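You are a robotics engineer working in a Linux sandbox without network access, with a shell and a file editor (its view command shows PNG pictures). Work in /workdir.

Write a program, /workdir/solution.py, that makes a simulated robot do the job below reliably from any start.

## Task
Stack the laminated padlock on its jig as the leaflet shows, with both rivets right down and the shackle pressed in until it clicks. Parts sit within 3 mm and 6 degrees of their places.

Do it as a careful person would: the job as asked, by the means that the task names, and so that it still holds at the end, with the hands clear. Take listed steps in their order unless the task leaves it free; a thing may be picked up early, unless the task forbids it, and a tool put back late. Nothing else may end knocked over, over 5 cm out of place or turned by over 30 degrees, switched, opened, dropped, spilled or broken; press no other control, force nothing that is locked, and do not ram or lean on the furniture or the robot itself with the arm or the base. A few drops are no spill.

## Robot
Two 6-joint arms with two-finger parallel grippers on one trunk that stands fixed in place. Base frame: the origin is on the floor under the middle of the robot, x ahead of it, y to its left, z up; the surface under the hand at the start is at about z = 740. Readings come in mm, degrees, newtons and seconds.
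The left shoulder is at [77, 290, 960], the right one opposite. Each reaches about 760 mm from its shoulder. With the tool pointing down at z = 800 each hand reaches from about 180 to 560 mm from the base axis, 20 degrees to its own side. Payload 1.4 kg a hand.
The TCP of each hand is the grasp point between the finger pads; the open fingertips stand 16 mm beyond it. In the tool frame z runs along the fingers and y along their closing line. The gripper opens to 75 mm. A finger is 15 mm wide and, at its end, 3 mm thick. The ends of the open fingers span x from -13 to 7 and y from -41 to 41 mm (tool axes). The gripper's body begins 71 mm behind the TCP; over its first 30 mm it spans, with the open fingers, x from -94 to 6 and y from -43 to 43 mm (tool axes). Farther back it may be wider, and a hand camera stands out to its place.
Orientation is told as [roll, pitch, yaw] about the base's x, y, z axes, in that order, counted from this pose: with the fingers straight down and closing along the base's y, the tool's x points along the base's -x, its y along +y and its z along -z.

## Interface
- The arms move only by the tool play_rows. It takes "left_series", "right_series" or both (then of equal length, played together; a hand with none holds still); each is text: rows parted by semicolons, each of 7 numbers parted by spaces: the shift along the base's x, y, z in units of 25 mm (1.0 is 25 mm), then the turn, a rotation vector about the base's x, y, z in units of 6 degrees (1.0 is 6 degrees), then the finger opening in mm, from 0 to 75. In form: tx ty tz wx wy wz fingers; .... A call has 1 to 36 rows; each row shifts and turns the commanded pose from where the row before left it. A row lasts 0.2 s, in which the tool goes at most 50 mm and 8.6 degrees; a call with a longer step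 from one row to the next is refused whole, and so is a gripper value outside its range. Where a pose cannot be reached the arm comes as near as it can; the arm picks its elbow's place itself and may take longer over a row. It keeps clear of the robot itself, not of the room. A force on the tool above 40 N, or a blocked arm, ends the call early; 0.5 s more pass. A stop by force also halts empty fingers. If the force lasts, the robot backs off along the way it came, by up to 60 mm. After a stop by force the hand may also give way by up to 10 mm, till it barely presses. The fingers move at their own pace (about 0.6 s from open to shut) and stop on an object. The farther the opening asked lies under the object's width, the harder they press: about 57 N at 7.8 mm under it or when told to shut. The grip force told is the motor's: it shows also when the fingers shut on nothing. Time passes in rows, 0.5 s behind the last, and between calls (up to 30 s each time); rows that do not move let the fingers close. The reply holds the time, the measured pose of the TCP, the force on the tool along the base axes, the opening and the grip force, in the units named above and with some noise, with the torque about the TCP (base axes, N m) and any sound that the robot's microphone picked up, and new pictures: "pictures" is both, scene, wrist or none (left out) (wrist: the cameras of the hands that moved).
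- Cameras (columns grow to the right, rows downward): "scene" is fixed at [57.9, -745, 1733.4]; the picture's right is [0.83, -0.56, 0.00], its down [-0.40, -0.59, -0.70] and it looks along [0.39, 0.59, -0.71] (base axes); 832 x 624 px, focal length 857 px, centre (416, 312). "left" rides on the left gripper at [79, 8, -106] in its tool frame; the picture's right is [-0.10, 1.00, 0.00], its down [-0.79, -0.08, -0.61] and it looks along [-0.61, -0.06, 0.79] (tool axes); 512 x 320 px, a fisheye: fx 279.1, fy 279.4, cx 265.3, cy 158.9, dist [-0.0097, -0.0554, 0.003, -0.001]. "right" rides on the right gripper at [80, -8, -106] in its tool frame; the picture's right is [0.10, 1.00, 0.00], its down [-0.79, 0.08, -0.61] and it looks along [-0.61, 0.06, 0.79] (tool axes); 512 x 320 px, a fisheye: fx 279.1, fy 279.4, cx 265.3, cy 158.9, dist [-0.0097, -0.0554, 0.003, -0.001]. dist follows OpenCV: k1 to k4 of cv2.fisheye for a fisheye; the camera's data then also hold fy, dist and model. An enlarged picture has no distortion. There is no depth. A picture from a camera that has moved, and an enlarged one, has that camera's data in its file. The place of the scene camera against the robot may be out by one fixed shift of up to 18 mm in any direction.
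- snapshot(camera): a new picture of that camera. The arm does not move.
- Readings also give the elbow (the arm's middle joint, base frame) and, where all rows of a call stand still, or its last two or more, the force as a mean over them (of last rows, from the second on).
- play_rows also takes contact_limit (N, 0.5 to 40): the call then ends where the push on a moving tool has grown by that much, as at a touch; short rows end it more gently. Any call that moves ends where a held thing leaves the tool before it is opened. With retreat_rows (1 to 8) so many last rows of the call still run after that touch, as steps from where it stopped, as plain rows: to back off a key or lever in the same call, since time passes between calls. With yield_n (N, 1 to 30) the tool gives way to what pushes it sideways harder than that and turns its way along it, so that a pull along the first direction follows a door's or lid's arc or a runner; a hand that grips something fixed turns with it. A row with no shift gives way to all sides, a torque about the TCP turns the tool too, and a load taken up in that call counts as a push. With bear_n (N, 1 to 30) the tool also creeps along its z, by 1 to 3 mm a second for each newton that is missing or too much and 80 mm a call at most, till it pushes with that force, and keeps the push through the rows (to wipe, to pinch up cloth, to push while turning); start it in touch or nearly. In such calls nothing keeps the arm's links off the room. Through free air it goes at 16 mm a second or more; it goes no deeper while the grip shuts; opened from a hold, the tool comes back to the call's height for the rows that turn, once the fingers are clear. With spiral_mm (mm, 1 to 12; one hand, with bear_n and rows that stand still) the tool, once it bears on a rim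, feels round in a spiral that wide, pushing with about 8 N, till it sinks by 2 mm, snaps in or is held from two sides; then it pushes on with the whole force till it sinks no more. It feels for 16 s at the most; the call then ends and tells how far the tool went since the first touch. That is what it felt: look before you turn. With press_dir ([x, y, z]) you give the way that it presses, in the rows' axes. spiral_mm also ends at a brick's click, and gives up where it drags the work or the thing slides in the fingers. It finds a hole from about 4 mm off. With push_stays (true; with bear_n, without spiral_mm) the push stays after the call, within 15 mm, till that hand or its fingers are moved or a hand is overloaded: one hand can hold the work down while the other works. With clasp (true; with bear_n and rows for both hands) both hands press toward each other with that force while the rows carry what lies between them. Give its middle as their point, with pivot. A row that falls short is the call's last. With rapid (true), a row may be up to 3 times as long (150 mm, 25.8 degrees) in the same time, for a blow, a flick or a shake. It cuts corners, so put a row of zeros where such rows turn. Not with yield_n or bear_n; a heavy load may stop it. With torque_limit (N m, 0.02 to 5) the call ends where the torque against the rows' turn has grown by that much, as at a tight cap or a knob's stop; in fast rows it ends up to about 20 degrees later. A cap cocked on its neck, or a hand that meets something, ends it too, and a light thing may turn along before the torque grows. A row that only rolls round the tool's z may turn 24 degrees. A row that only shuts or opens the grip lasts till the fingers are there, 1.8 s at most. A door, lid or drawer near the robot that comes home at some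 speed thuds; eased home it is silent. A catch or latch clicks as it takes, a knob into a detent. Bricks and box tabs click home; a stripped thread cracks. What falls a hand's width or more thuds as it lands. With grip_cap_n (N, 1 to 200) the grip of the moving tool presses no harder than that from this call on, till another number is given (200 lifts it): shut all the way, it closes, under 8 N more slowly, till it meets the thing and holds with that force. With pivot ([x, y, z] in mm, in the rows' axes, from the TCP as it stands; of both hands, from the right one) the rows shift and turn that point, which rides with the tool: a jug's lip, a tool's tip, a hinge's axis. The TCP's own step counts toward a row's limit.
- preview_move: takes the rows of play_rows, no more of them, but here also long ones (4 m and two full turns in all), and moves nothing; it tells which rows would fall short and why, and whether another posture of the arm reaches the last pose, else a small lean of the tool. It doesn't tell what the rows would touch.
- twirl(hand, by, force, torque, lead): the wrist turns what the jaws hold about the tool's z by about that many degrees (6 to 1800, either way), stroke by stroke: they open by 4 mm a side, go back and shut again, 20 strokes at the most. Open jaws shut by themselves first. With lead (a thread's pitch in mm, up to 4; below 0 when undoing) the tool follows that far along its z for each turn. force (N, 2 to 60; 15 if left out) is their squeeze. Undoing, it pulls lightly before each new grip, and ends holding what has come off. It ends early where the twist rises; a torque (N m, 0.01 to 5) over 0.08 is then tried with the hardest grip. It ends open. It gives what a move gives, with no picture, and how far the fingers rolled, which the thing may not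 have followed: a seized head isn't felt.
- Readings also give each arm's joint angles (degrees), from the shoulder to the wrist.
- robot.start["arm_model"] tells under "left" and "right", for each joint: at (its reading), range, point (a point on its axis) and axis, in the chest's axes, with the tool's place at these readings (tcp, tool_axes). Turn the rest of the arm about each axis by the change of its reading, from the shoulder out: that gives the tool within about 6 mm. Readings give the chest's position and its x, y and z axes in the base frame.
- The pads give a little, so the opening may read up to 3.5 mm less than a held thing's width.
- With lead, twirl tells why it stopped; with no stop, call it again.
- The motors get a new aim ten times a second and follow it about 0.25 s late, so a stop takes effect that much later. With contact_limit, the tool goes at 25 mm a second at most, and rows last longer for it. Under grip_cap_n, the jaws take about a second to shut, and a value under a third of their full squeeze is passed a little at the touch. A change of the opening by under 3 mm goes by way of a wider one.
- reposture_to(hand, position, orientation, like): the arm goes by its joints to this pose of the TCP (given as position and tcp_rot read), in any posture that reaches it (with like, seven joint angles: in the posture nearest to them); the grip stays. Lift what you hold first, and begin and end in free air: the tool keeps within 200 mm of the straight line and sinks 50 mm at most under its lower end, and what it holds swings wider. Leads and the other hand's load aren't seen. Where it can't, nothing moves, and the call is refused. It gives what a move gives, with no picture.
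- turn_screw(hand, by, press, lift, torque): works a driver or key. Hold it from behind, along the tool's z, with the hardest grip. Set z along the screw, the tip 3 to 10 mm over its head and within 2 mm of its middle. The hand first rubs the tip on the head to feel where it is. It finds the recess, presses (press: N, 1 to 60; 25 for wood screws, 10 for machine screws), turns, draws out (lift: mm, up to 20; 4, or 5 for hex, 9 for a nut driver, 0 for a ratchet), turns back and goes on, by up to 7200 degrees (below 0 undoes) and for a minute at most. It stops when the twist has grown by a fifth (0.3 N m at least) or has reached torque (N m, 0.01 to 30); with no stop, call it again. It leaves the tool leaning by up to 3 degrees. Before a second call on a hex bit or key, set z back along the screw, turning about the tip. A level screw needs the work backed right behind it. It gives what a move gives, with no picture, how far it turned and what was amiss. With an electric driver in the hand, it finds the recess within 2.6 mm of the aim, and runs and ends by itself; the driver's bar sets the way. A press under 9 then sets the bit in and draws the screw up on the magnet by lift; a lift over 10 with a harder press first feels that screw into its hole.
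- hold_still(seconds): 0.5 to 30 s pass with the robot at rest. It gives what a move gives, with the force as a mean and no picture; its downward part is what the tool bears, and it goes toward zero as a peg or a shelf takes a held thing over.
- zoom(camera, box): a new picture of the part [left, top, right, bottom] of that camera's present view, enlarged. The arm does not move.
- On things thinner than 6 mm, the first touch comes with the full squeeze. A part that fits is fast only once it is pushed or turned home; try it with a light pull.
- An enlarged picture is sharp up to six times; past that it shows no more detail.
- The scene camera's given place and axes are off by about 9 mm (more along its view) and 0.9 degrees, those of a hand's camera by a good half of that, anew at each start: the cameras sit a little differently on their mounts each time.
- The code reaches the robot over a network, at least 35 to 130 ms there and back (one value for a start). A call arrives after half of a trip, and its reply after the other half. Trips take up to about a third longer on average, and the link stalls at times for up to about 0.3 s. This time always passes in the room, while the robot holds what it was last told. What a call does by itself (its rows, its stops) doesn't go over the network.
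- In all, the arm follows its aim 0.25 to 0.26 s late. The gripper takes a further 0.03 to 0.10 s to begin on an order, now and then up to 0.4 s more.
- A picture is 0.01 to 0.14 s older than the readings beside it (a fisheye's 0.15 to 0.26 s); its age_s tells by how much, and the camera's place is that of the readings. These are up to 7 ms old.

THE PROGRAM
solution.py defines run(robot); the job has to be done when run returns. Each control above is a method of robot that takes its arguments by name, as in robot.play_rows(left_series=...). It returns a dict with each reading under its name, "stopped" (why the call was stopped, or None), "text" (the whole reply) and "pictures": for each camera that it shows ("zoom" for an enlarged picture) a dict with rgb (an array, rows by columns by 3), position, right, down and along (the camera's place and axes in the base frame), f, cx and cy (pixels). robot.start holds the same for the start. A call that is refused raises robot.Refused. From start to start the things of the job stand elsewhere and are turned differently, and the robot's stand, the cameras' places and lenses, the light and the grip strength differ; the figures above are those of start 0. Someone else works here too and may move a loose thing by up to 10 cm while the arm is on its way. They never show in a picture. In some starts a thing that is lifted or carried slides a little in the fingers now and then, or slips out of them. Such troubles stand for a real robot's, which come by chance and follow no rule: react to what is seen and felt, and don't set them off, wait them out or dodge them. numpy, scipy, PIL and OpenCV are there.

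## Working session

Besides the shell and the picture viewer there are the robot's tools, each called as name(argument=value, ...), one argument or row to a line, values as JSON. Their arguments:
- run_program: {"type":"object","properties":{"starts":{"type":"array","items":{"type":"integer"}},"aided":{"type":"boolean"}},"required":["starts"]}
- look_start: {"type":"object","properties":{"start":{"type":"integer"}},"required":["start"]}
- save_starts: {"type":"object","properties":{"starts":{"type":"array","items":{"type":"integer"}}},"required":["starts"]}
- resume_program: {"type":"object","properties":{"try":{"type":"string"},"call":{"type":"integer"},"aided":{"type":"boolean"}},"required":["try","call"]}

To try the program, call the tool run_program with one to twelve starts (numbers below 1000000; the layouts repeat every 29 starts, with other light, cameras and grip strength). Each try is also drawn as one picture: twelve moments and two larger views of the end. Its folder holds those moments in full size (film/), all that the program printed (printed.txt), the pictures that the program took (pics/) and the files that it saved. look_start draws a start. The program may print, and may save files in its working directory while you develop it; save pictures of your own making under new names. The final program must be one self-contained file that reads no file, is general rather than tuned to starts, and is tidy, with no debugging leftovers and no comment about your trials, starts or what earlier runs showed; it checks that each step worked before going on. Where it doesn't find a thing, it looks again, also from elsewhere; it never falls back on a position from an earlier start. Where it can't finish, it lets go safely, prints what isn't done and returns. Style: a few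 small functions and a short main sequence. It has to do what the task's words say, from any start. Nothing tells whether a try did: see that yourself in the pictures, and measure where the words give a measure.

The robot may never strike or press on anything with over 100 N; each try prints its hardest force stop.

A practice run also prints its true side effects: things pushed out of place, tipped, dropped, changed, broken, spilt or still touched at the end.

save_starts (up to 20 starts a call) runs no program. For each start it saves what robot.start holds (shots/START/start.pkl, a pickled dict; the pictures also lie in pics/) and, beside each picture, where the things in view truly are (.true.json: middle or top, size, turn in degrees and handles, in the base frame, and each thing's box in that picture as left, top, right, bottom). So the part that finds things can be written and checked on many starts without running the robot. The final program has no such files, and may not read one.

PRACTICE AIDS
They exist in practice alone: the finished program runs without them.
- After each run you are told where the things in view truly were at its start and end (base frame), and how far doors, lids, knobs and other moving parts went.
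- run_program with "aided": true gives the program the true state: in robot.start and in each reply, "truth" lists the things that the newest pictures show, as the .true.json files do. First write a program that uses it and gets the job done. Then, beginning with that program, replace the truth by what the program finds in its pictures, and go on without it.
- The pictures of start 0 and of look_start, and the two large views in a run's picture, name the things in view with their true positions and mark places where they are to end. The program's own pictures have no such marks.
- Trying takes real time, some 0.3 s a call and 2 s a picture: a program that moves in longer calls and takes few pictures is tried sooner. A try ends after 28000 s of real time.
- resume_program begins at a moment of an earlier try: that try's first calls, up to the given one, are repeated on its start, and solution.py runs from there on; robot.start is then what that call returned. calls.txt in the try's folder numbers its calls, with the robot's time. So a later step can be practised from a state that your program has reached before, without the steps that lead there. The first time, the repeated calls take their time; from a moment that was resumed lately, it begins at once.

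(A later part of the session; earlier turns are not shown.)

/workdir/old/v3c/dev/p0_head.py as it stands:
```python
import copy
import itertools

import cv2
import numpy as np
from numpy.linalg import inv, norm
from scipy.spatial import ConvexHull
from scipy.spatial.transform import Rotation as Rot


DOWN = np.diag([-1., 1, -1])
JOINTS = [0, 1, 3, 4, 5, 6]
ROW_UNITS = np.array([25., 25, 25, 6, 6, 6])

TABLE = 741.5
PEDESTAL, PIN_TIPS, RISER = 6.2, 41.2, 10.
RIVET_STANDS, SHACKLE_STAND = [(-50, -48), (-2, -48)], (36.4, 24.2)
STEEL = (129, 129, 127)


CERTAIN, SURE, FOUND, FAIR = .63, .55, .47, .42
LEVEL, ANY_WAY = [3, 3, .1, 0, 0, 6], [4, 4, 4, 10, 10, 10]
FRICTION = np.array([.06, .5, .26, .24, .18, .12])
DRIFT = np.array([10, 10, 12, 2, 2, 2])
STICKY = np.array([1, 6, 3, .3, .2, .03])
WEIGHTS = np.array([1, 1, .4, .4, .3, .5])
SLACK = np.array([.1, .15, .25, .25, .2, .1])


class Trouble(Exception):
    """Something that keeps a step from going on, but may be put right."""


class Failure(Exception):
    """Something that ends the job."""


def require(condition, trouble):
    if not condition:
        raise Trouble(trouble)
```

```bash
cd /workdir; cat dev/p0_head.py dev/p1_geom.py dev/p4_hand.py
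```

```text
import copy
import itertools
import re

import cv2
import numpy as np
from numpy.linalg import inv, norm
from scipy.spatial import ConvexHull
from scipy.spatial.transform import Rotation as Rot


DOWN = np.diag([-1., 1, -1])
JOINTS = [0, 1, 3, 4, 5, 6]
ROW_UNITS = np.array([25., 25, 25, 6, 6, 6])

TABLE = 741.5
PEDESTAL, PIN_TIPS, RISER = 6.2, 41.2, 10.
RIVET_STANDS, SHACKLE_STAND = [(-50, -48), (-2, -48)], (36.4, 24.2)
STEEL = (129, 129, 127)


CERTAIN, SURE, FOUND, FAIR = .63, .55, .47, .42
LEVEL, ANY_WAY = [3, 3, .1, 0, 0, 6], [4, 4, 4, 10, 10, 10]
FRICTION = np.array([.06, .5, .26, .24, .18, .12])
DRIFT = np.array([10, 10, 12, 2, 2, 2])
STICKY = np.array([1, 6, 3, .3, .2, .03])
WEIGHTS = np.array([1, 1, .4, .4, .3, .5])
SLACK = np.array([.1, .15, .25, .25, .2, .1])


class Trouble(Exception):
    """Something that keeps a step from going on, but may be put right."""


class Failure(Exception):
    """Something that ends the job."""


def require(condition, trouble):
    if not condition:
        raise Trouble(trouble)


# ---------------------------------------------------------------- geometry

def pose(p=(0, 0, 0), R=None):
    T = np.eye(4)
    T[:3, 3] = p
    if R is not None:
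        T[:3, :3] = R
    return T


def turn(axis, degrees):
    return Rot.from_euler(axis, degrees, degrees=True).as_matrix()


def apply(T, P):
    return np.asarray(P, float) @ T[:3, :3].T + T[:3, 3]


def unit(v):
    return v / (np.linalg.norm(v, axis=-1, keepdims=True) + 1e-12)


def nudge(T, step):
    """T shifted (mm) and turned (degrees) about its own axes."""
    return T @ pose(step[:3], Rot.from_rotvec(step[3:], degrees=True).as_matrix())


def between(A, B):
    """The step that nudges A onto B."""
    D = inv(A) @ B
    return np.r_[D[:3, 3], Rot.from_matrix(D[:3, :3]).as_rotvec(degrees=True)]


def moved(T, step):
    """T shifted (mm) and turned (degrees) about the room's axes, through its own origin."""
    return pose(T[:3, 3] + step[:3], Rot.from_rotvec(step[3:], degrees=True).as_matrix() @ T[:3, :3])


def offset(A, B):
    """The step that moves A onto B."""
    return np.r_[B[:3, 3] - A[:3, 3], Rot.from_matrix(B[:3, :3] @ A[:3, :3].T).as_rotvec(degrees=True)]


def raised(T, height):
    return pose((0, 0, height)) @ T


def tool_at(p, yaw=0., lean=0., roll=0.):
    """The tool at p, turned by yaw, its fingers leaning forward and sideways from straight down."""
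    return pose(p, turn('z', yaw) @ turn('x', roll) @ turn('y', -lean) @ DOWN)


def sweep(A, B):
    """Poses of the tool on a straight line from A to B; it turns through yaw 0, as the wrist must."""
    a, b = [np.r_[T[:3, 3], Rot.from_matrix(T[:3, :3] @ DOWN).as_euler('yxz', degrees=True)] for T in (A, B)]
    return [pose(c[:3], turn('yxz', c[3:]) @ DOWN) for c in np.linspace(a, b, int(norm((b - a) * [1, 1, 0, 2, 2, 2]) / 25) + 2)]


def yaw_of(T):
    return np.degrees(np.arctan2(-T[0, 1], T[1, 1]))


def tilt_of(T):
    return np.degrees(np.arccos(min(1, abs(T[2, 2]))))


def angle_between(a, b):
    return np.degrees(np.arccos(np.clip(np.dot(a, b), -1, 1)))


def rectangle(hx, hy, corner=0., at=(0, 0)):
    """Outline of a rectangle, anticlockwise, with rounded corners."""
    arc = np.radians([0, 30, 60, 90] if corner else [0])
    return np.vstack([np.c_[sx * (hx - corner) + corner * np.cos(arc + k * np.pi / 2),
                            sy * (hy - corner) + corner * np.sin(arc + k * np.pi / 2)]
                      for k, (sx, sy) in enumerate([(1, 1), (-1, 1), (-1, -1), (1, -1)])]) + at


def disc(r, at=(0, 0), n=12):
    a = np.arange(n) * 2 * np.pi / n
    return r * np.c_[np.cos(a), np.sin(a)] + at


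def lifted(outline, z):
    return np.c_[outline, np.full(len(outline), float(z))]


class Solid:
    """A convex body, kept as its corners and its bounding planes."""

    def __init__(self, corners, planes=None):
        self.corners = np.asarray(corners, float)
        self.planes = np.unique(ConvexHull(corners).equations.round(6), axis=0) if planes is None else planes

    def at(self, T):
        return Solid(apply(T, self.corners), self.planes @ inv(T))

    def gap(self, P):
        return (P @ self.planes[:, :3].T + self.planes[:, 3]).max(1)

    def hides(self, eye, P, margin):
        """Which points lie behind the body, grown by margin, as seen from eye."""
        a = self.planes[:, :3] @ eye + self.planes[:, 3] - margin
        b = (P - eye) @ self.planes[:, :3].T
        t = -a / np.where(np.abs(b) < 1e-9, 1e-9, b)
        enter, leave = np.where(b < 0, t, 0).max(1), np.where(b < 0, np.inf, t).min(1)
        clear = 1 - (2 * max(margin, 0) + 1) / np.linalg.norm(P - eye, axis=1)
        return (enter < leave) & (enter < clear)


def prism(outline, z0, z1):
    return Solid(np.vstack([lifted(outline, z0), lifted(outline, z1)]))


# Edge samples are rows of: point (3), direction (3), weight.

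def lines(A, B, step=2., weight=1.):
    rows = [np.zeros((0, 7))]
    for a, b in zip(np.atleast_2d(A), np.atleast_2d(B)):
        n = int(np.linalg.norm(b - a) / step + .93) or 1
        P = a + (np.arange(n)[:, None] + .5) / n * (b - a)
        rows.append(np.c_[P, np.tile(unit(b - a), (n, 1)), np.full(n, weight)])
    return np.vstack(rows)


def loop(outline, z, step=2., weight=1.):
    P = lifted(outline, z)
    return lines(P, np.roll(P, -1, 0), step, weight)


def ring(r, at, z, n=16, weight=1.):
    u = disc(1, n=n)
    return np.c_[lifted(r * u + at, z), -u[:, 1], u[:, 0], np.zeros(n), np.full(n, weight)]


def facing(edges, eye):
    """Which samples of an anticlockwise level loop have their outer side toward eye."""
    sight = eye - edges[:, :3]
    return edges[:, 4] * sight[:, 0] - edges[:, 3] * sight[:, 1] > 0


def rod(axis, r, eye, weight=1.):
    """Both contours of a round bar along a row of points."""
    along = unit(np.gradient(axis, axis=0))
    side = unit(np.cross(along, axis - eye)) * r
    return np.vstack([np.c_[axis + s * side, along, np.full(len(axis), weight)] for s in (1, -1)])


def upright(at, z0, z1, n):
    return np.linspace([*at, z0], [*at, z1], n)


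# ---------------------------------------------------------------- the arms

class Hand:
    """One arm. The motors tell the pose read, which is off by error; aim is the pose last commanded, which they miss by drift.

    part is what the fingers hold, hold its pose in the tool's axes, taken that pose as it was gripped,
    source where it came from, and tries how often it may yet be taken to its seat with this grasp.
    sounds lists the catch's snaps and pops; both hands share it."""

    def __init__(self, robot, side, sounds):
        self.robot, self.side, self.model = robot, side, robot.start['arm_model'][side]
        self.lens, self.sign = robot.start['pictures'][side], 1 if side == 'left' else -1
        self.grip, self.sounds, self.tries = 75, sounds, 0
        self.part = self.hold = self.taken = self.source = None
        self.error, self.drift, self.skew, self.twist, self.fixes = np.zeros(6), np.zeros(6), pose(), 0, []
        self.note(robot.start)
        self.aim = self.located_at = self.read
        self.mount = inv(self.read) @ camera_of(self.lens)

    @property
    def T(self):
        return moved(self.read, self.error_at(self.read))

    def error_at(self, read):
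        """The error last found, carried over to another place: the room may be turned by twist against the arm."""
        x, y = read[:2, 3] - self.located_at[:2, 3]
        return self.error + [-self.twist * y, self.twist * x, 0, 0, 0, 0]

    def reading_at(self, T):
        return moved(T, -self.error_at(moved(T, -self.error)))

    def note(self, reply):
        self.reply, self.opening = reply, reply[self.side + '_opening']
        self.joints = np.array(reply[self.side + '_joint angles'], float)
        self.read = pose(reply[self.side + '_position'], turn('xyz', reply[self.side + '_tcp_rot']) @ DOWN)
        self.sounds += re.findall('snap|pop', str(reply.get('heard')))
        self.carry()

    def clicked(self):
        return self.sounds[-1:] == ['snap']

    def carry(self):
        if self.part:
            self.part.T = self.T @ self.hold

    def chain(self, joints):
        """The tool's pose at these joint angles, and its Jacobian in mm and degrees."""
        model, T, axes = self.model, pose(self.reply['chest position']), []
        for i in JOINTS:
            axis, point = unit(np.array(model['axis'][i], float)), np.array(model['point'][i], float)
            axes.append((T[:3, :3] @ axis, apply(T, point)))
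            R = Rot.from_rotvec(axis * (joints[i] - model['at'][i]), degrees=True).as_matrix()
            T = T @ pose(point - R @ point, R)
        T = T @ pose(model['tcp'], Rot.from_matrix(np.transpose(model['tool_axes'])).as_matrix())
        return T, np.array([[*np.radians(np.cross(axis, T[:3, 3] - point)), *axis] for axis, point in axes]).T

    def bend(self, goal):
        """How far the elbow is bent at that pose; 0 if the arm does not get there with its joints off their limits."""
        goal, joints = self.reading_at(goal), np.array(self.model['at'], float)
        low, high = (np.array(self.model['range'], float) + [4, -4])[JOINTS].T
        low[2] = 15
        for _ in range(16):
            T, J = self.chain(joints)
            if norm(offset(T, goal)) < .2:
                return joints[3]
            joints[JOINTS] = np.clip(joints[JOINTS] + np.clip(np.linalg.solve(J, offset(T, goal)), -20, 20), low, high)
        return 0

    def strain(self, goal):
        """A cost that grows as the wrist nears the trunk, or the arm its full stretch, where it no longer follows well."""
        bend, wrist = min(self.bend(raised(goal, height)) for height in (0, 55)), apply(self.reading_at(goal), (0, 0, -186))
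        return max(0, 57 - bend) / 2.5 + 2 * max(0, 42 - bend) + max(0, 240 - wrist[0]) / 2 if bend > 24 else np.inf

    def send(self, poses):
        """Plays a row for each pose; tells why the arm stopped or fell short, if it did."""
        rows = []
        for T in poses:
            rows.append(' '.join(f'{v:.5f}' for v in [*offset(self.aim, T) / ROW_UNITS, self.grip]))
            self.aim = T
        self.note(self.robot.play_rows(**{self.side + '_series': ';'.join(rows)}))
        log('  play', self.side[0], len(rows), 'read-aim', offset(self.aim, self.read), 'F', np.array(self.reply[self.side + '_wrist_force']), 'open', self.opening, self.reply['stopped'] or '', sound(self.reply))  #D
        if self.reply['stopped'] or 'out of reach' in self.reply['text']:
            self.aim, self.drift = self.read, np.zeros(6)
            return self.reply['stopped'] or f'the {self.side} arm fell short'

    def play(self, poses):
        """Like send; an arm that falls short is drawn back a little toward the middle of its range."""
        trouble = self.send(poses)
        if trouble and not self.reply['stopped']:
            self.send([pose(25 * unit([380, 220 * self.sign, 950] - self.read[:3, 3])) @ self.read] * 2)
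        require(not trouble, trouble)

    def path(self, corners, pace):
        """Poses a row apart on straight lines through the corners."""
        poses = [self.aim]
        for corner in corners:
            start, step = poses[-1], offset(poses[-1], corner)
            n = int(max(norm(step[:3]) / pace, norm(step[3:]) / 5)) + 1
            poses += [moved(start, step * (k + 1) / n) for k in range(n)]
        return poses[1:] + poses[-1:]

    def aim_for(self, goal, start):
        """The command that brings the tool from start to goal against its joints' friction."""
        J = self.chain(self.joints)[1]
        return moved(self.reading_at(goal), self.drift + J @ (FRICTION * np.tanh(np.linalg.solve(J, offset(start, goal)) / SLACK)))

    def go(self, *goals, pace=25., free=True):
        """Moves through the goals; what it misses the last by in free air is made up for from then on."""
        poses = self.path([self.aim_for(goal, start) for start, goal in zip((self.T, *goals), goals)], pace)
        for k in range(0, len(poses), 36):
            self.play(poses[k:k + 36])
        self.drift = np.clip(self.drift + .3 * free * offset(self.T, goals[-1]), -DRIFT, DRIFT)

    def miss(self, goal):
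        return norm(offset(self.T, goal) * WEIGHTS)

    def settle(self, goal, within):
        """Moves to a goal nearby and corrects till the readings are within so many mm of it.

        The last corrections fall mostly to the wrist, which sticks less than shoulder and elbow."""
        for k in range(5):
            if self.miss(goal) < within:
                break
            J, miss = self.chain(self.joints)[1], offset(self.T, goal)
            A, sticky = J * WEIGHTS[:, None], STICKY / (1 + self.miss(goal) ** 2 / 4) * (norm(miss[3:]) < 2.5)
            self.go(moved(self.T, J @ np.linalg.solve(A.T @ A + np.diag(sticky), A.T @ (miss * WEIGHTS))), pace=12.)
        log(' settle', k, offset(goal, self.T), 'drift', self.drift)  #D

    def fingers_to(self, opening):
        self.grip = opening
        self.play([self.aim] * 3)

    def shift(self, step, about):
        """Adds a step, made about that pose, to the command."""
        self.play([moved(about, step) @ inv(about) @ self.aim] * 2)

    def box_for(self, points):
        """The part of the fisheye picture that holds these points of the room."""
        points = apply(inv(self.T @ self.skew @ self.mount), points)
        radial = norm(points[:, :2], axis=1, keepdims=True) + 1e-9
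        angle = np.minimum(np.arctan2(radial, points[:, 2:]), 1.1)
        bent = angle * np.polyval([*self.lens['dist'][::-1], 1], angle ** 2)
        uv = np.clip(self.lens['f'] * bent * points[:, :2] / radial + [self.lens['cx'], self.lens['cy']], 0, [512, 320])
        middle, half = (uv.min(0) + uv.max(0)) / 2, np.maximum(np.ptp(uv, axis=0) / 2, 40)
        return [int(v) for v in np.r_[np.maximum(middle - half, 0), np.minimum(middle + half, [512, 320])]]

    def look(self, points):
        """An enlarged view of these points of the room."""
        view = View(self.robot.zoom(camera=self.side, box=self.box_for(points))['pictures']['zoom'])
        self.read = moved(self.read, np.r_[view.T[:3, 3] - (self.read @ self.mount)[:3, 3], 0, 0, 0])
        self.carry()
        view.T = self.T @ self.skew @ inv(self.read) @ view.T
        return view.past([solid.at(self.T) for solid in gripper_solids(self.opening)], 1.)

    def calibrate(self):
        """Finds how the camera sits on the gripper from a view of the open fingers."""
        for _ in range(3):
            view = self.look(apply(self.T, [(6, y, z) for y in (-65, 65) for z in (-30, 30)]))
            view.blockers = []
            T, quality = seek(view, fingers(75), self.T, [7, 7, 7, .35, .35, .35], 8)
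            show(view, [(fingers(75), T)], 'self %.2f' % quality, between(self.T, T))  #D
            if quality > .55:
                self.skew = inv(T) @ self.T @ self.skew
                return
            self.go(moved(self.T, np.array([10, 25 * self.sign, -10, 0, 0, 0])))
        raise Trouble(f'the {self.side} camera does not show its fingers')

    def correct(self, view, seen, true):
        """Takes in that what the view shows at the pose seen is at the pose true."""
        self.error, self.located_at = offset(self.read, true @ inv(seen) @ self.T), self.read
        self.fixes.append([*self.read[:2, 3], *self.error[:2]])
        x, y, dx, dy = (self.fixes - np.mean(self.fixes, 0)).T
        self.twist = (x @ dy - y @ dx) / (x @ x + y @ y + 2500)
        view.T = true @ inv(seen) @ view.T
        self.carry()
```

```bash
cd /workdir; cat dev/p6_bench.py
```

```text
class Bench:
    """The two hands, of which hand is at work, and all that is known about the things before them."""

    def __init__(self, robot):
        sounds = []
        self.left, self.right = Hand(robot, 'left', sounds), Hand(robot, 'right', sounds)
        self.hand = self.left
        self.jig, self.plate_tray, self.parts_tray = make_jig(), make_plate_tray(), make_parts_tray()
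        self.plates = make_plates()
        self.smalls = [make_rivet(), make_rivet(), make_shackle(), make_cylinder(), make_bar()]
        self.stands = dict(zip(self.smalls, [*RIVET_STANDS, SHACKLE_STAND]))
        self.stack, self.things = [], [self.jig, self.plate_tray, self.parts_tray, *self.plates, *self.smalls]

    def near(self, point, reach, but=None):
        known = [thing for thing in self.things if thing.T is not None and thing is not but]
        return [thing for thing in known if norm(thing.T[:2, 3] - point[:2]) < reach + thing.length * .6]

    def extent(self):
        """The least and the greatest corner of the boards, in the jig's axes."""
        corners = apply(inv(self.jig.T), np.vstack([board.corners() for board in self.things[:3] if board.T is not None]))
        return corners.min(0), corners.max(0)

    def surroundings(self):
        """Solids that stand for the leaflet's easel behind the boards and for the other kit to their right."""
        (near, right, table), (far, _, _) = self.extent()
        easel = Solid([(far + 8 + x, y, table + z) for x, z in ((0, 0), (400, 0), (150, 260)) for y in (-900, 900)])
        kit = prism(rectangle(200, 200, at=(near + 175, right - 230)), table, table + 35)
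        return [solid.at(self.jig.T) for solid in (easel, kit)]

    def travel(self, hand, goal):
        """Takes the hand to goal, clear over all that stands between."""
        load = np.vstack([gripper_cloud(hand.grip), *([hand.part.corners(hand.hold)] if hand.part else [])])
        boxes = np.array([(body.corners.min(0), body.corners.max(0)) for body in bodies_of(self.near(goal[:3, 3], 600, hand.part))]).reshape(-1, 2, 3)
        line, levels = sweep(hand.T, goal), []
        for T in line:
            P = apply(T, load)
            over = ((P[:, None, :2] > boxes[:, 0, :2] - 25) & (P[:, None, :2] < boxes[:, 1, :2] + 25)).all(2)
            levels.append(T[2, 3] + max(0, ((over * boxes[:, 1, 2]).max(1, initial=TABLE) + 20 - P[:, 2]).max()))
        rising, falling = [np.maximum.accumulate(np.maximum(z, z[1:] + z[-1:])) for z in (levels, levels[::-1])]
        line = [raised(T, z - T[2, 3]) for T, z in zip(line, np.minimum(rising, falling[::-1]))]
        require(min(hand.bend(line[-1]), hand.bend(goal)) > 22, f'the {hand.side} arm cannot reach {goal[:3, 3].round()}')
        hand.go(*line, goal)

    def park(self, hand):
        if hand.sign * hand.T[1, 3] < 290:
            self.travel(hand, tool_at((350, 310 * hand.sign, 920), 0, 15))

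    def make_room(self, hand):
        """Sets that hand to work, with the other one out of its way."""
        self.park(self.left if hand is self.right else self.right)
        self.hand = hand
        return hand

    def side_of(self, point):
        return self.left if point[1] > self.jig.T[1, 3] else self.right

    def lookouts(self, hand, middle, first=0):
        """Takes the hand from one lookout over that place to the next."""
        for dx, dy, lean in np.roll([(0, 0, 15), (0, 60, 15), (0, -60, 20), (-70, 0, 10), (40, 0, 15)], -first, 0):
            goal = tool_at((np.clip(middle[0] - 91, 290, 460) + dx, middle[1] + dy * hand.sign, 950), 0, lean)
            if hand.bend(goal) > 25:
                self.travel(hand, goal)
                yield

    def locate(self, hand, view, things, cover=None, tries=2):
        """Sets the hand's error by known things in the view; cover may hide some of them. Each try searches wider."""
        tool, doubt = hand.T, 1.2 + min(norm(offset(hand.located_at, hand.read) * [1, 1, 1, 3, 3, 3]) / 25, 5)
        buried = [thing for thing in self.stack if thing in self.plates][:-1]
        shapes = [placed(thing.stacked if thing in self.stack else thing.shape, thing.T) for thing in things if thing not in buried]
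        edges = placed(behind(joined(*shapes), bodies_of(things)), inv(tool))(apply(inv(tool), view.T[:3, 3]))
        clear, T, quality = view.past(cover.bodies(), 1.5) if cover else view, tool, 0
        for wider, count in ((0, 4), (4, 8), (12, 12))[:tries]:
            if quality < SURE:
                found, better = seek(clear, joined(edges), tool, (doubt + wider) * np.array([1, 1, 1, .3, .3, .3]), count)
                T, quality = (found, better) if better > quality + .05 else (T, quality)
        DRAWN.append((joined(edges), T, copy.copy(clear))); log(' locate %.2f doubt %.1f' % (quality, doubt), offset(T, tool), 'twist %.3f' % hand.twist)  #D
        if quality < (FAIR if norm(offset(T, tool)[:3]) < 2 * doubt + 2 else SURE):
            return False
        hand.correct(view, T, tool)
        return True

    def overlook(self, hand, middle, reach, but):
        """A wide view about middle, by which the hand's error is set."""
        view = hand.look(box_about(middle, reach, reach))
        self.locate(hand, view, self.near(middle, 1.5 * reach, but), hand.part, 3)
        show(view, DRAWN, 'overlook')  #D
        return view

    def find_board(self, hand, view, board, middle):
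        """Finds a board anywhere in the view and sets the hand's error by it."""
        turns = turn('z', np.arange(-88, 91, 4)[:, None])
        starts = colour_matches(view, board, board.level, middle, 230)[:2] + outline_matches(view, board, board.level, middle, 200, turns)[:2]
        T, quality = best(seek(view, board.shape, T, [6, 6, 10, 3, 3, 3], 2) for T, _ in starts)
        show(view, [(board.shape, T)] if starts else [], f'{board.name} {quality:.2f}', between(pose(), T) if starts else '')  #D
        if quality < SURE:
            return False
        if board.T is None:
            board.T = pose([*T[:2, 3], board.level], turn('z', yaw_of(T)))
        hand.correct(view, T, board.T)
        return True

    def find_part(self, hand, view, part, middle, seats=(), least=FOUND):
        """Takes a close look at a part's stand, at these seats, and wherever it may lie loose about middle; tells whether it scores the least."""
        others = self.near(middle, 225, part)
        solids, fits = bodies_of(others), []
        outlines = [contour(corners) for solid in solids for corners in (solid.corners, solid.corners[len(solid.corners) // 2:])]
        known = behind(joined(*[placed(thing.shape, thing.T) for thing in others], *outlines), solids)
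        screen = self.surroundings()
        view = view.without(known).past(solids + screen, -.8)
        stands = [self.parts_tray.T @ pose([*self.stands[part], 0])] if part in self.stands else []
        held = [(T, [1, 1, .5, 2.5, 2.5, 2], FAIR) for T in stands] + [(T, [1, 1, 3, 2, 2, 2], SURE) for T in seats]
        for T, give, enough in itertools.chain(held, ((T, None, CERTAIN) for T in sightings(view, part, middle, 150, solids, screen))):
            close = hand.look(np.vstack([part.corners(T), box_about(apply(T, part.middle), 30, 30)]))
            if close.shows(part.corners(T)) and len(view.edges_of(part.shape, T)) > 20:
                close = close.without(known).past(solids, -.8)
                T, quality = seek(close, part.shape, T, give) if give else scrutinise(close, part, T, solids)
                fits.append((T, 1 if quality > enough else quality))
                show(close, [(part.shape, T)], f'{part.name} {quality:.2f}', apply(T, part.middle), 'tilt %.0f' % tilt_of(T), truth(part, T))  #D
                if quality > enough:
                    break
        T, quality = best(fits)
        if quality > least:
            part.T = T
        return quality > least

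    def survey(self, hand, tray, parts):
        """Finds the jig, a tray and the parts that belong on it."""
        middle = np.array([515, 90 * hand.sign - 40, TABLE])
        for _ in self.lookouts(hand, middle):
            view = hand.look(box_about(middle, 140, 220))
            if self.find_board(hand, view, self.jig, middle) and self.find_board(hand, view, tray, middle):
                view = self.overlook(hand, tray.T[:3, 3], 110, None)
                if all([self.find_part(hand, view, part, tray.T[:3, 3]) for part in parts if part.T is None]):
                    return
        raise Failure('not found: ' + ', '.join(thing.name for thing in (self.jig, tray, *parts) if thing.T is None))

    def search(self, part, place, seats, first):
        """Finds a part anew, first about that place and then farther off."""
        for middle in lifted(np.vstack([place[:2], disc(170, place[:2], 6)]), TABLE):
            hand = self.make_room(self.side_of(middle))
            for least, _ in zip(np.linspace(FOUND + .02, part.faint + .04, 5), self.lookouts(hand, middle, first)):
                if self.find_part(hand, self.overlook(hand, middle, 130, part), part, middle, seats, least):
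                    return
        raise Failure(f'the {part.name} is not found')

    def refit(self, view, part, shape, T, tight, loose, margin=.06):
        """The pose of the part's shape near T, its score, and whether it is far off; it takes a clearly better fit to believe that."""
        view = view.past(bodies_of(self.near(T[:3, 3], 60, part)), -.4)
        if len(view.edges_of(shape, T)) < 12:
            return T, FAIR, False
        close, quality = seek(view, shape, T, tight, 1)
        far, better = seek(view, shape, T, loose)
        log(' refit', part.name, '%.2f' % quality, between(T, close), '%.2f' % better, between(T, far))  #D
        DRAWN.append((shape, far if better > quality + margin else close, copy.copy(view)))  #D
        return (far, better - margin, True) if better - margin > quality else (close, quality, False)

    def watch_part(self, hand, part):
        """Looks at a loose part; renews the hand's error and the part's pose."""
        level = pose(apply(part.T, part.middle))
        view, own = hand.look(np.vstack([part.corners(), box_about(level[:3, 3], 22, 40)])), inv(level) @ part.T
        self.locate(hand, view, self.near(level[:3, 3], 70, None if part in self.plates else part))
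        T, quality, _ = self.refit(view, part, placed(part.shape, own), level, [1, 1, .1, .2, .2, 1.5], [4, 4, 1, 5, 5, 6])
        require(quality > part.faint, f'the {part.name} is not seen where it was')
        part.T = T @ own

    def watch_jig(self, hand, part):
        """A view of the stack and of a part held over it or left on it; renews the hand's error and its hold on the part."""
        view = hand.look(np.vstack([part.corners(), apply(self.jig.T, box_about([0, 0, PEDESTAL], *((24, 42) if hand.part else (44, 56))))]))
        if hand.part:
            T, quality, slid = self.refit(view, part, part.shape, hand.T @ hand.taken, [.7, .3, .7, .5, 2, .4], [4, 1, 4, 2, 10, 1.5], .1)
            require(quality > part.faint, f'the {part.name} is not seen in the fingers')
            part.T, hand.hold = T, inv(hand.T) @ T
            hand.taken = hand.hold if slid else hand.taken
        require(self.locate(hand, view, [self.jig, *self.stack], part), 'the jig is not seen where it should be')
        return view

    def watch_seat(self, hand, part, guide):
        """Looks at a part left on the stack; renews its pose and tells whether it is seen there, a small one by its colour."""
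        view = self.watch_jig(hand, part)
        part.T, quality, _ = self.refit(view, part, part.stacked, part.T, [.4, .4, .5, .3, .3, .7], [.6, .6, 4, 4, 4, 2])
        shade = np.median(view.sample(view.pixels(apply(part.T, part.border()[0]))[None])[0], 0)
        return quality > FOUND if part.length > 30 else norm(vivid(shade - part.colour)) < norm(vivid(shade - guide.colour))
```

```bash
cd /workdir; cat dev/p7_work.py
```

```text
# ---------------------------------------------------------------- handling the parts

class Step:
    """A part and its seat: at the place at on the thing guide.

    mouth is the height over the seat at which it begins to go in, depth how far below that it is surely in, drop the height
    from which it may be let go, foot that of the fingertips over its base, and lean the most that they may lean against it."""

    def __init__(self, part, guide, at, mouth, depth, drop, foot, lean, clicks=False):
        self.part, self.guide, self.at, self.clicks = part, guide, at, clicks
        self.mouth, self.depth, self.drop, self.foot, self.lean = mouth, depth, drop, foot, lean

    def seat(self):
        return pose(apply(self.guide.T, self.at), turn('z', yaw_of(self.guide.T)))

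    def height(self):
        return between(self.seat(), self.part.T)[2]

    def tool(self, hand, height):
        return raised(self.seat(), height) @ inv(hand.hold)


def leaflet(bench):
    """The steps of the leaflet, in its order."""
    plates = [Step(plate, bench.jig, (0, 0, PEDESTAL + 5 * k), PIN_TIPS - PEDESTAL - 5 * k, 2.8, 2, -1, 46) for k, plate in enumerate(bench.plates)]
    first, second, shackle, cylinder, bar = bench.smalls
    core, latch, cover = [bench.plates[k] for k in (1, 4, 5)]
    return [*plates[:2], Step(cylinder, core, (0, 0, 0), 5, 2.5, .5, 7, 42), *plates[2:5],
            Step(bar, latch, (0, 0, 0), 5, 2.2, 1.5, 1.2, 46), plates[5],
            Step(first, cover, (-9.5, 25, -25), 30, 3.5, 2, 29, 57), Step(second, cover, (9.5, -25, -25), 30, 3.5, 2, 29, 57),
            Step(shackle, cover, (0, 0, -20), 25, 3.5, 1, 34, 57, clicks=True)]


def grasp_pose(point, yaw, roll, lean, under):
    """The tool's pose with the point between its pads, and its fingertips so far under it."""
    T, corner = tool_at((0, 0, 0), 0, lean), np.copysign(6, lean)
    T[:3, 3] = [-corner * np.interp(abs(lean), [0, 20, 45], [1, .35, 0]), 0, -under] - apply(T, (corner, 0, 16))
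    return pose(point, turn('z', yaw) @ turn('x', roll)) @ T


def pinches(step):
    """The point, closing line and width of each pinch on a part; with the part's pose, if that line is its y."""
    part = step.part
    for spin in range(0, 360, 10 if part.round else 180):
        T = part.T @ pose(R=turn('z', spin))
        yield apply(T, (0, 0, step.foot + 3.5)), T[:3, 1], part.length, T
    for (point, along, width), side in itertools.product(part.necks, (1, -1)):
        yield apply(part.T, point), side * unit(np.cross(part.T[:3, :3] @ along, (.01, 0, 1))), width, None


def grasps(step):
    """The ways to close on a part: cost, whether it can go to its seat from there, its pose, the tool's pose, and the width."""
    for point, line, width, T in pinches(step):
        yaw, roll = np.degrees([np.arctan2(-line[0], line[1]), np.arctan2(line[2], norm(line[:2]))])
        for lean, under in itertools.product(range(-35, 50, 5), (3.5, 2)) if abs(yaw) < 130 and abs(roll) < 40 else ():
            tool = grasp_pose(point, yaw, roll, lean, under)
            own = 90 if T is None else np.degrees(np.arctan2(tool[:3, 2] @ T[:3, 0], -tool[:3, 2] @ T[:3, 2]))
            direct, topple = bool(3 < own < step.lean), np.clip(abs(own - 5) - 45, 0, 25) / 5 * step.part.squat
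            cost = abs(own - 20) / 10 if direct else 14 + abs(lean - 15) / 20 + topple + 3 * (T is None)
            yield cost + abs(yaw) / 30 + abs(roll) / 6 + (3.5 - under) / 2, direct, T if direct else step.part.T, tool, width


def crowding(solids, points):
    """A cost that grows as the points come near the solids; close over them counts less than close beside."""
    under, beside = [min(solid.gap(points + [0, 0, up]).min() for solid in solids) for up in (0, 3.5)]
    return 2 * max(0, 4 - beside) + 6 * max(0, .5 - under) if under > -2.5 else np.inf


def plan_grasp(bench, step):
    """The hand, grasp and opening that are best in reach and keep clearest of the part's neighbours."""
    part, least, plan = step.part, np.inf, None
    solids = [prism(rectangle(2000, 2000), 0, TABLE), *bench.surroundings(), *bodies_of(bench.near(part.T[:3, 3], 130, part))]
    for cost, direct, T, tool, width in sorted(grasps(step), key=lambda grasp: grasp[0]):
        if cost < least:
            cost, opening = min((cost + extra + crowding(solids, apply(tool, gripper_cloud(width + slack))), width + slack)
                                for extra, slack in ((0, 11), (1, 6)))
        way = sweep(tool, step.seat() @ inv(T) @ tool) if direct and cost < least else [tool]
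        for hand in (bench.left, bench.right):
            total = cost + 3 * (hand is not bench.side_of(T[:3, 3]))
            for k, share in ((0, 1), (-1, direct), (len(way) // 2, direct / 5)):
                total += share * hand.strain(way[k]) if share and total < least else 0
            if total < least:
                least, plan = total, (hand, direct, T, inv(T) @ tool, min(opening, 75), width)
    require(plan, f'the {part.name} cannot be gripped where it is')
    log('plan', part.name, plan[0].side, 'direct' if plan[1] else 'rough', 'cost %.1f' % least, 'own lean %.0f' % tilt_of(plan[3]), 'tool', Rot.from_matrix((plan[2] @ plan[3])[:3, :3] @ DOWN).as_euler('yxz', degrees=True) * [-1, 1, 1], 'open %.1f' % plan[4], 'foot %.1f' % apply(plan[3], (6, 0, 16))[2])  #D
    return plan


def pick(bench, step):
    """Steers the open fingers down about a part and grips it."""
    part = step.part
    hand, direct, planned, grasp, hand.grip, width = plan_grasp(bench, step)
    part.respin(planned)
    clear = part.corners()[:, 2].max() - apply(part.T @ grasp, gripper_cloud(width))[:, 2].min()
    bench.travel(bench.make_room(hand), raised(part.T @ grasp, clear + 25))
    bench.overlook(hand, part.T[:3, 3], 60 if part.corners()[:, 2].min() > TABLE + 4 else 130, part)
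    for height, within in ((clear + 6, 2.), (0, .7), (0, .7), (0, .7)):
        bench.watch_part(hand, part)
        require(norm(between(planned, part.T)[3:]) < 15, f'the {part.name} has moved')
        if hand.miss(part.T @ grasp) < 1:
            break
        hand.settle(raised(part.T @ grasp, height), within)
    hold = inv(hand.T) @ part.T
    hand.fingers_to(0)
    log('gripped', hand.opening, between(part.T @ grasp, hand.T))  #D
    require(-4.5 < hand.opening - width < 1.5, f'the {part.name} was not gripped')
    hand.part, hand.source, hand.tries = part, part.T[:3, 3], 2 * direct
    hand.hold = hand.taken = moved(hold, np.eye(6)[1] * -apply(hold @ grasp, (0, 0, 13))[1])


def let_go(hand, press=0):
    """Eases the arm till it aims only press mm too low, opens the fingers and draws them up."""
    hand.go(raised(hand.T, -press), pace=8., free=False)
    hand.part = None
    hand.fingers_to(hand.grip or min(hand.opening + 10, 75))
    hand.go(raised(hand.T, 25), pace=8.)


def rests(hand):
    """The ways to put the held part down so that a better grasp is open: cost and the tool's pose from the spot."""
    part = hand.part
    for yaw, lean in itertools.product(range(-120, 121, 10), range(-30, 55, 6)):
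        tool = tool_at((0, 0, 0), yaw, lean)
        T = tool @ hand.hold
        upright = angle_between(T[:3, 2], (0, 0, 1))
        askew = angle_between(T[:3, 2], turn('z', -100 * hand.sign)[:, 0]) + 30 if part.lying else upright + abs((yaw_of(T) + 90) % 180 - 90) / 2
        askew = upright if part.squat and upright < 30 else askew
        lowest = np.vstack([part.corners(T), apply(tool, gripper_cloud(part.length))])[:, 2].min()
        yield askew / 4 + abs(lean - 15) / 30 + abs(yaw) / 100, pose(-np.array([*apply(T, part.middle)[:2], lowest - 1])) @ tool


def lay_down(bench, hand):
    """Lays the part in the fingers on the free table before the boards."""
    (near, _, table), _ = bench.extent()
    spots, least, plan = apply(bench.jig.T, [(near - 55, y * hand.sign + 40, table) for y in (150, 90, 210)]), np.inf, None
    for (cost, tool), spot in itertools.product(sorted(rests(hand), key=lambda rest: rest[0]), spots):
        cost += hand.strain(pose(spot) @ tool) if cost < least else 0
        if cost < least:
            least, plan = cost - .5, (spot, pose(spot) @ tool)
    require(plan, f'there is no place for the {hand.part.name}')
    spot, goal = plan
    log('lay down', hand.part.name, 'cost %.1f' % least, spot, Rot.from_matrix(goal[:3, :3] @ DOWN).as_euler('yxz', degrees=True) * [-1, 1, 1], 'part tilt %.0f' % tilt_of(goal @ hand.hold))  #D
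    bench.travel(hand, raised(goal, 20))
    bench.overlook(hand, spot, 130, hand.part)
    hand.settle(goal, 1.5)
    let_go(hand)


def feed(bench, hand, step, bias):
    """Lowers the part in small steps, steering it toward its seat; tells whether it went into the mouth."""
    part, free, touches = step.part, None, 0
    for k in range(30):
        if k % 2 == 0 and step.height() < step.mouth + 9:
            bench.watch_jig(hand, part)
        miss, gap = offset(part.T, step.seat()) + np.eye(6)[0] * bias, step.height() - step.mouth
        log(' feed', k, 'gap %.1f' % gap, miss, 'lag', offset(hand.aim, hand.read)[:3])  #D
        if gap < -step.depth or touches > 6:
            break
        if gap > 1.2 or free is None:
            free = hand.aim[2, 3] - gap
            hand.shift(np.r_[.7 * miss[:2], -np.clip(gap / 2 - norm(miss[:2]) + .7, .6, 3.5), .5 * miss[3:]], part.T)
        else:
            touches += 1
            side = unit(miss[:2]) * np.clip(1.2 * norm(miss[:2]), 0, 1.5)
            hand.shift(np.r_[side, -np.clip(hand.aim[2, 3] - free + 10, 0, 3), 0, 0, .5 * miss[5]], part.T)
    return gap < -step.depth and norm(miss[:2]) < 3 + abs(bias)


def sink(hand, step):
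    """Takes a part that has gone in down to its seat; tells whether it got near enough to drop home."""
    drop = step.drop + max(0, step.foot - 1 - apply(inv(hand.hold), (6, 0, 16))[2])
    for _ in range(3):
        if step.height() > drop + 1:
            hand.go(step.tool(hand, max(drop - 1, step.height() - 15)), pace=6., free=False)
    for _ in range(4):
        if step.height() > drop + 1:
            hand.shift(np.r_[offset(step.part.T, step.seat())[:2], -3, 0, 0, 0], step.part.T)
    log('release at', between(step.seat(), step.part.T))  #D
    return step.height() < min(drop + 6, step.mouth - step.depth)


def snap(hand, step):
    """Presses the shackle down, harder step by step, till it clicks."""
    for _ in range(16):
        if not hand.clicked():
            hand.shift(np.r_[.3 * offset(step.part.T, step.seat())[:2], -2.5, 0, 0, 0], hand.T)
    return hand.clicked()


def insert(bench, hand, step):
    """Lines the part up over its seat and takes it home; where it lands on the rim, it is lifted and set on again."""
    hand.tries -= 1
    if step.clicks and norm(offset(step.part.T, step.seat())[:3]) < 8 and snap(hand, step):
        return let_go(hand, 4)
    sabotage(bench, hand, step)  #D
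    bench.travel(hand, step.tool(hand, step.mouth + 25))
    bench.overlook(hand, bench.jig.T[:3, 3], 60, step.part)
    for attempt, bias in enumerate([0, 0, -.8, .8, 0, 1.6, -1.6, 2.4]):
        if attempt:
            hand.go(step.tool(hand, step.mouth + 22), pace=10.)
        bench.watch_jig(hand, step.part)
        hand.go(step.tool(hand, step.mouth + 13), pace=8.)
        if feed(bench, hand, step, bias) and sink(hand, step) and (not step.clicks or snap(hand, step)):
            return let_go(hand, 4 * step.clicks)
    raise Trouble(f'the {step.part.name} does not go in')


def check_seat(bench, hand, step):
    """Looks from above whether the part lies right down in its seat; in doubt, also from another side."""
    part, seat = step.part, step.seat()
    for yaw in (0, -20 * hand.sign):
        part.T = seat
        bench.travel(hand, tool_at(apply(seat, (0, 0, max(part.top, step.mouth) + 36)), yaw, 30))
        seen = bench.watch_seat(hand, part, step.guide)
        log('seated', seen, between(seat, part.T))  #D
        if seen and abs(step.height()) < 2 and tilt_of(part.T) < 8 and (hand.clicked() or not step.clicks):
            part.T = pose([*part.T[:2, 3], seat[2, 3]], turn('z', yaw_of(part.T)))
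            return bench.stack.append(part)
    raise Trouble(f'the {part.name} is not right down')


def recover(bench, hand, step, attempt):
    """After trouble, a part that is not fit to stay in the fingers is laid down, and one that is not in them is looked for."""
    hand.fingers_to(hand.grip)
    if not hand.part or hand.opening < 1.5:
        place = (step.part.T[:3, 3] + hand.source) / 2 if hand.part else step.part.T[:3, 3]
        let_go(hand)
    elif not hand.tries:
        lay_down(bench, hand)
        place = step.part.T[:3, 3]
    else:
        return
    hand.grip = 75
    seats = [raised(step.seat(), height) for height in np.arange(0, step.mouth + 6, 10)]
    bench.search(step.part, place, seats if norm((step.part.T - step.seat())[:2, 3]) < 25 else [], attempt - 1)


def fit_part(bench, step):
    """Takes a part to its seat, and tries anew after trouble."""
    for attempt in range(12):
        try:
            if attempt:
                recover(bench, bench.hand, step, attempt)
            if not bench.hand.part:
                pick(bench, step)
            if bench.hand.tries:
                insert(bench, bench.hand, step)
                return check_seat(bench, bench.hand, step)
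        except Trouble as trouble:
            log('TROUBLE', trouble)  #D
            print(f'Trying again: {trouble}.')
    raise Failure(f'the {step.part.name} could not be fitted')


def prepare(bench):
    """Calibrates both cameras and finds the jig and all parts."""
    for hand in (bench.left, bench.right):
        hand.calibrate()
    bench.survey(bench.left, bench.plate_tray, bench.plates)
    bench.survey(bench.make_room(bench.right), bench.parts_tray, bench.smalls)


def withdraw(bench):
    """Lays down what is still held and takes both hands clear."""
    for hand in (bench.left, bench.right):
        try:
            if hand.part:
                lay_down(bench, hand)
            bench.park(hand)
        except Trouble as trouble:
            print(f'The {hand.side} hand stays where it is: {trouble}.')
            hand.fingers_to(75)


def run(robot):
    bench = Bench(robot)
    steps = leaflet(bench)
    try:
        prepare(bench)
        for step in steps:
            if checkpoint(bench, steps.index(step)): continue  #D
            fit_part(bench, step)
    except (Trouble, Failure, robot.Refused) as reason:
        log('FAILED', traceback.format_exc())  #D
        print(f'Stopped: {reason}. Not fitted:', ', '.join(step.part.name for step in steps if step.part not in bench.stack))
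    withdraw(bench)
```

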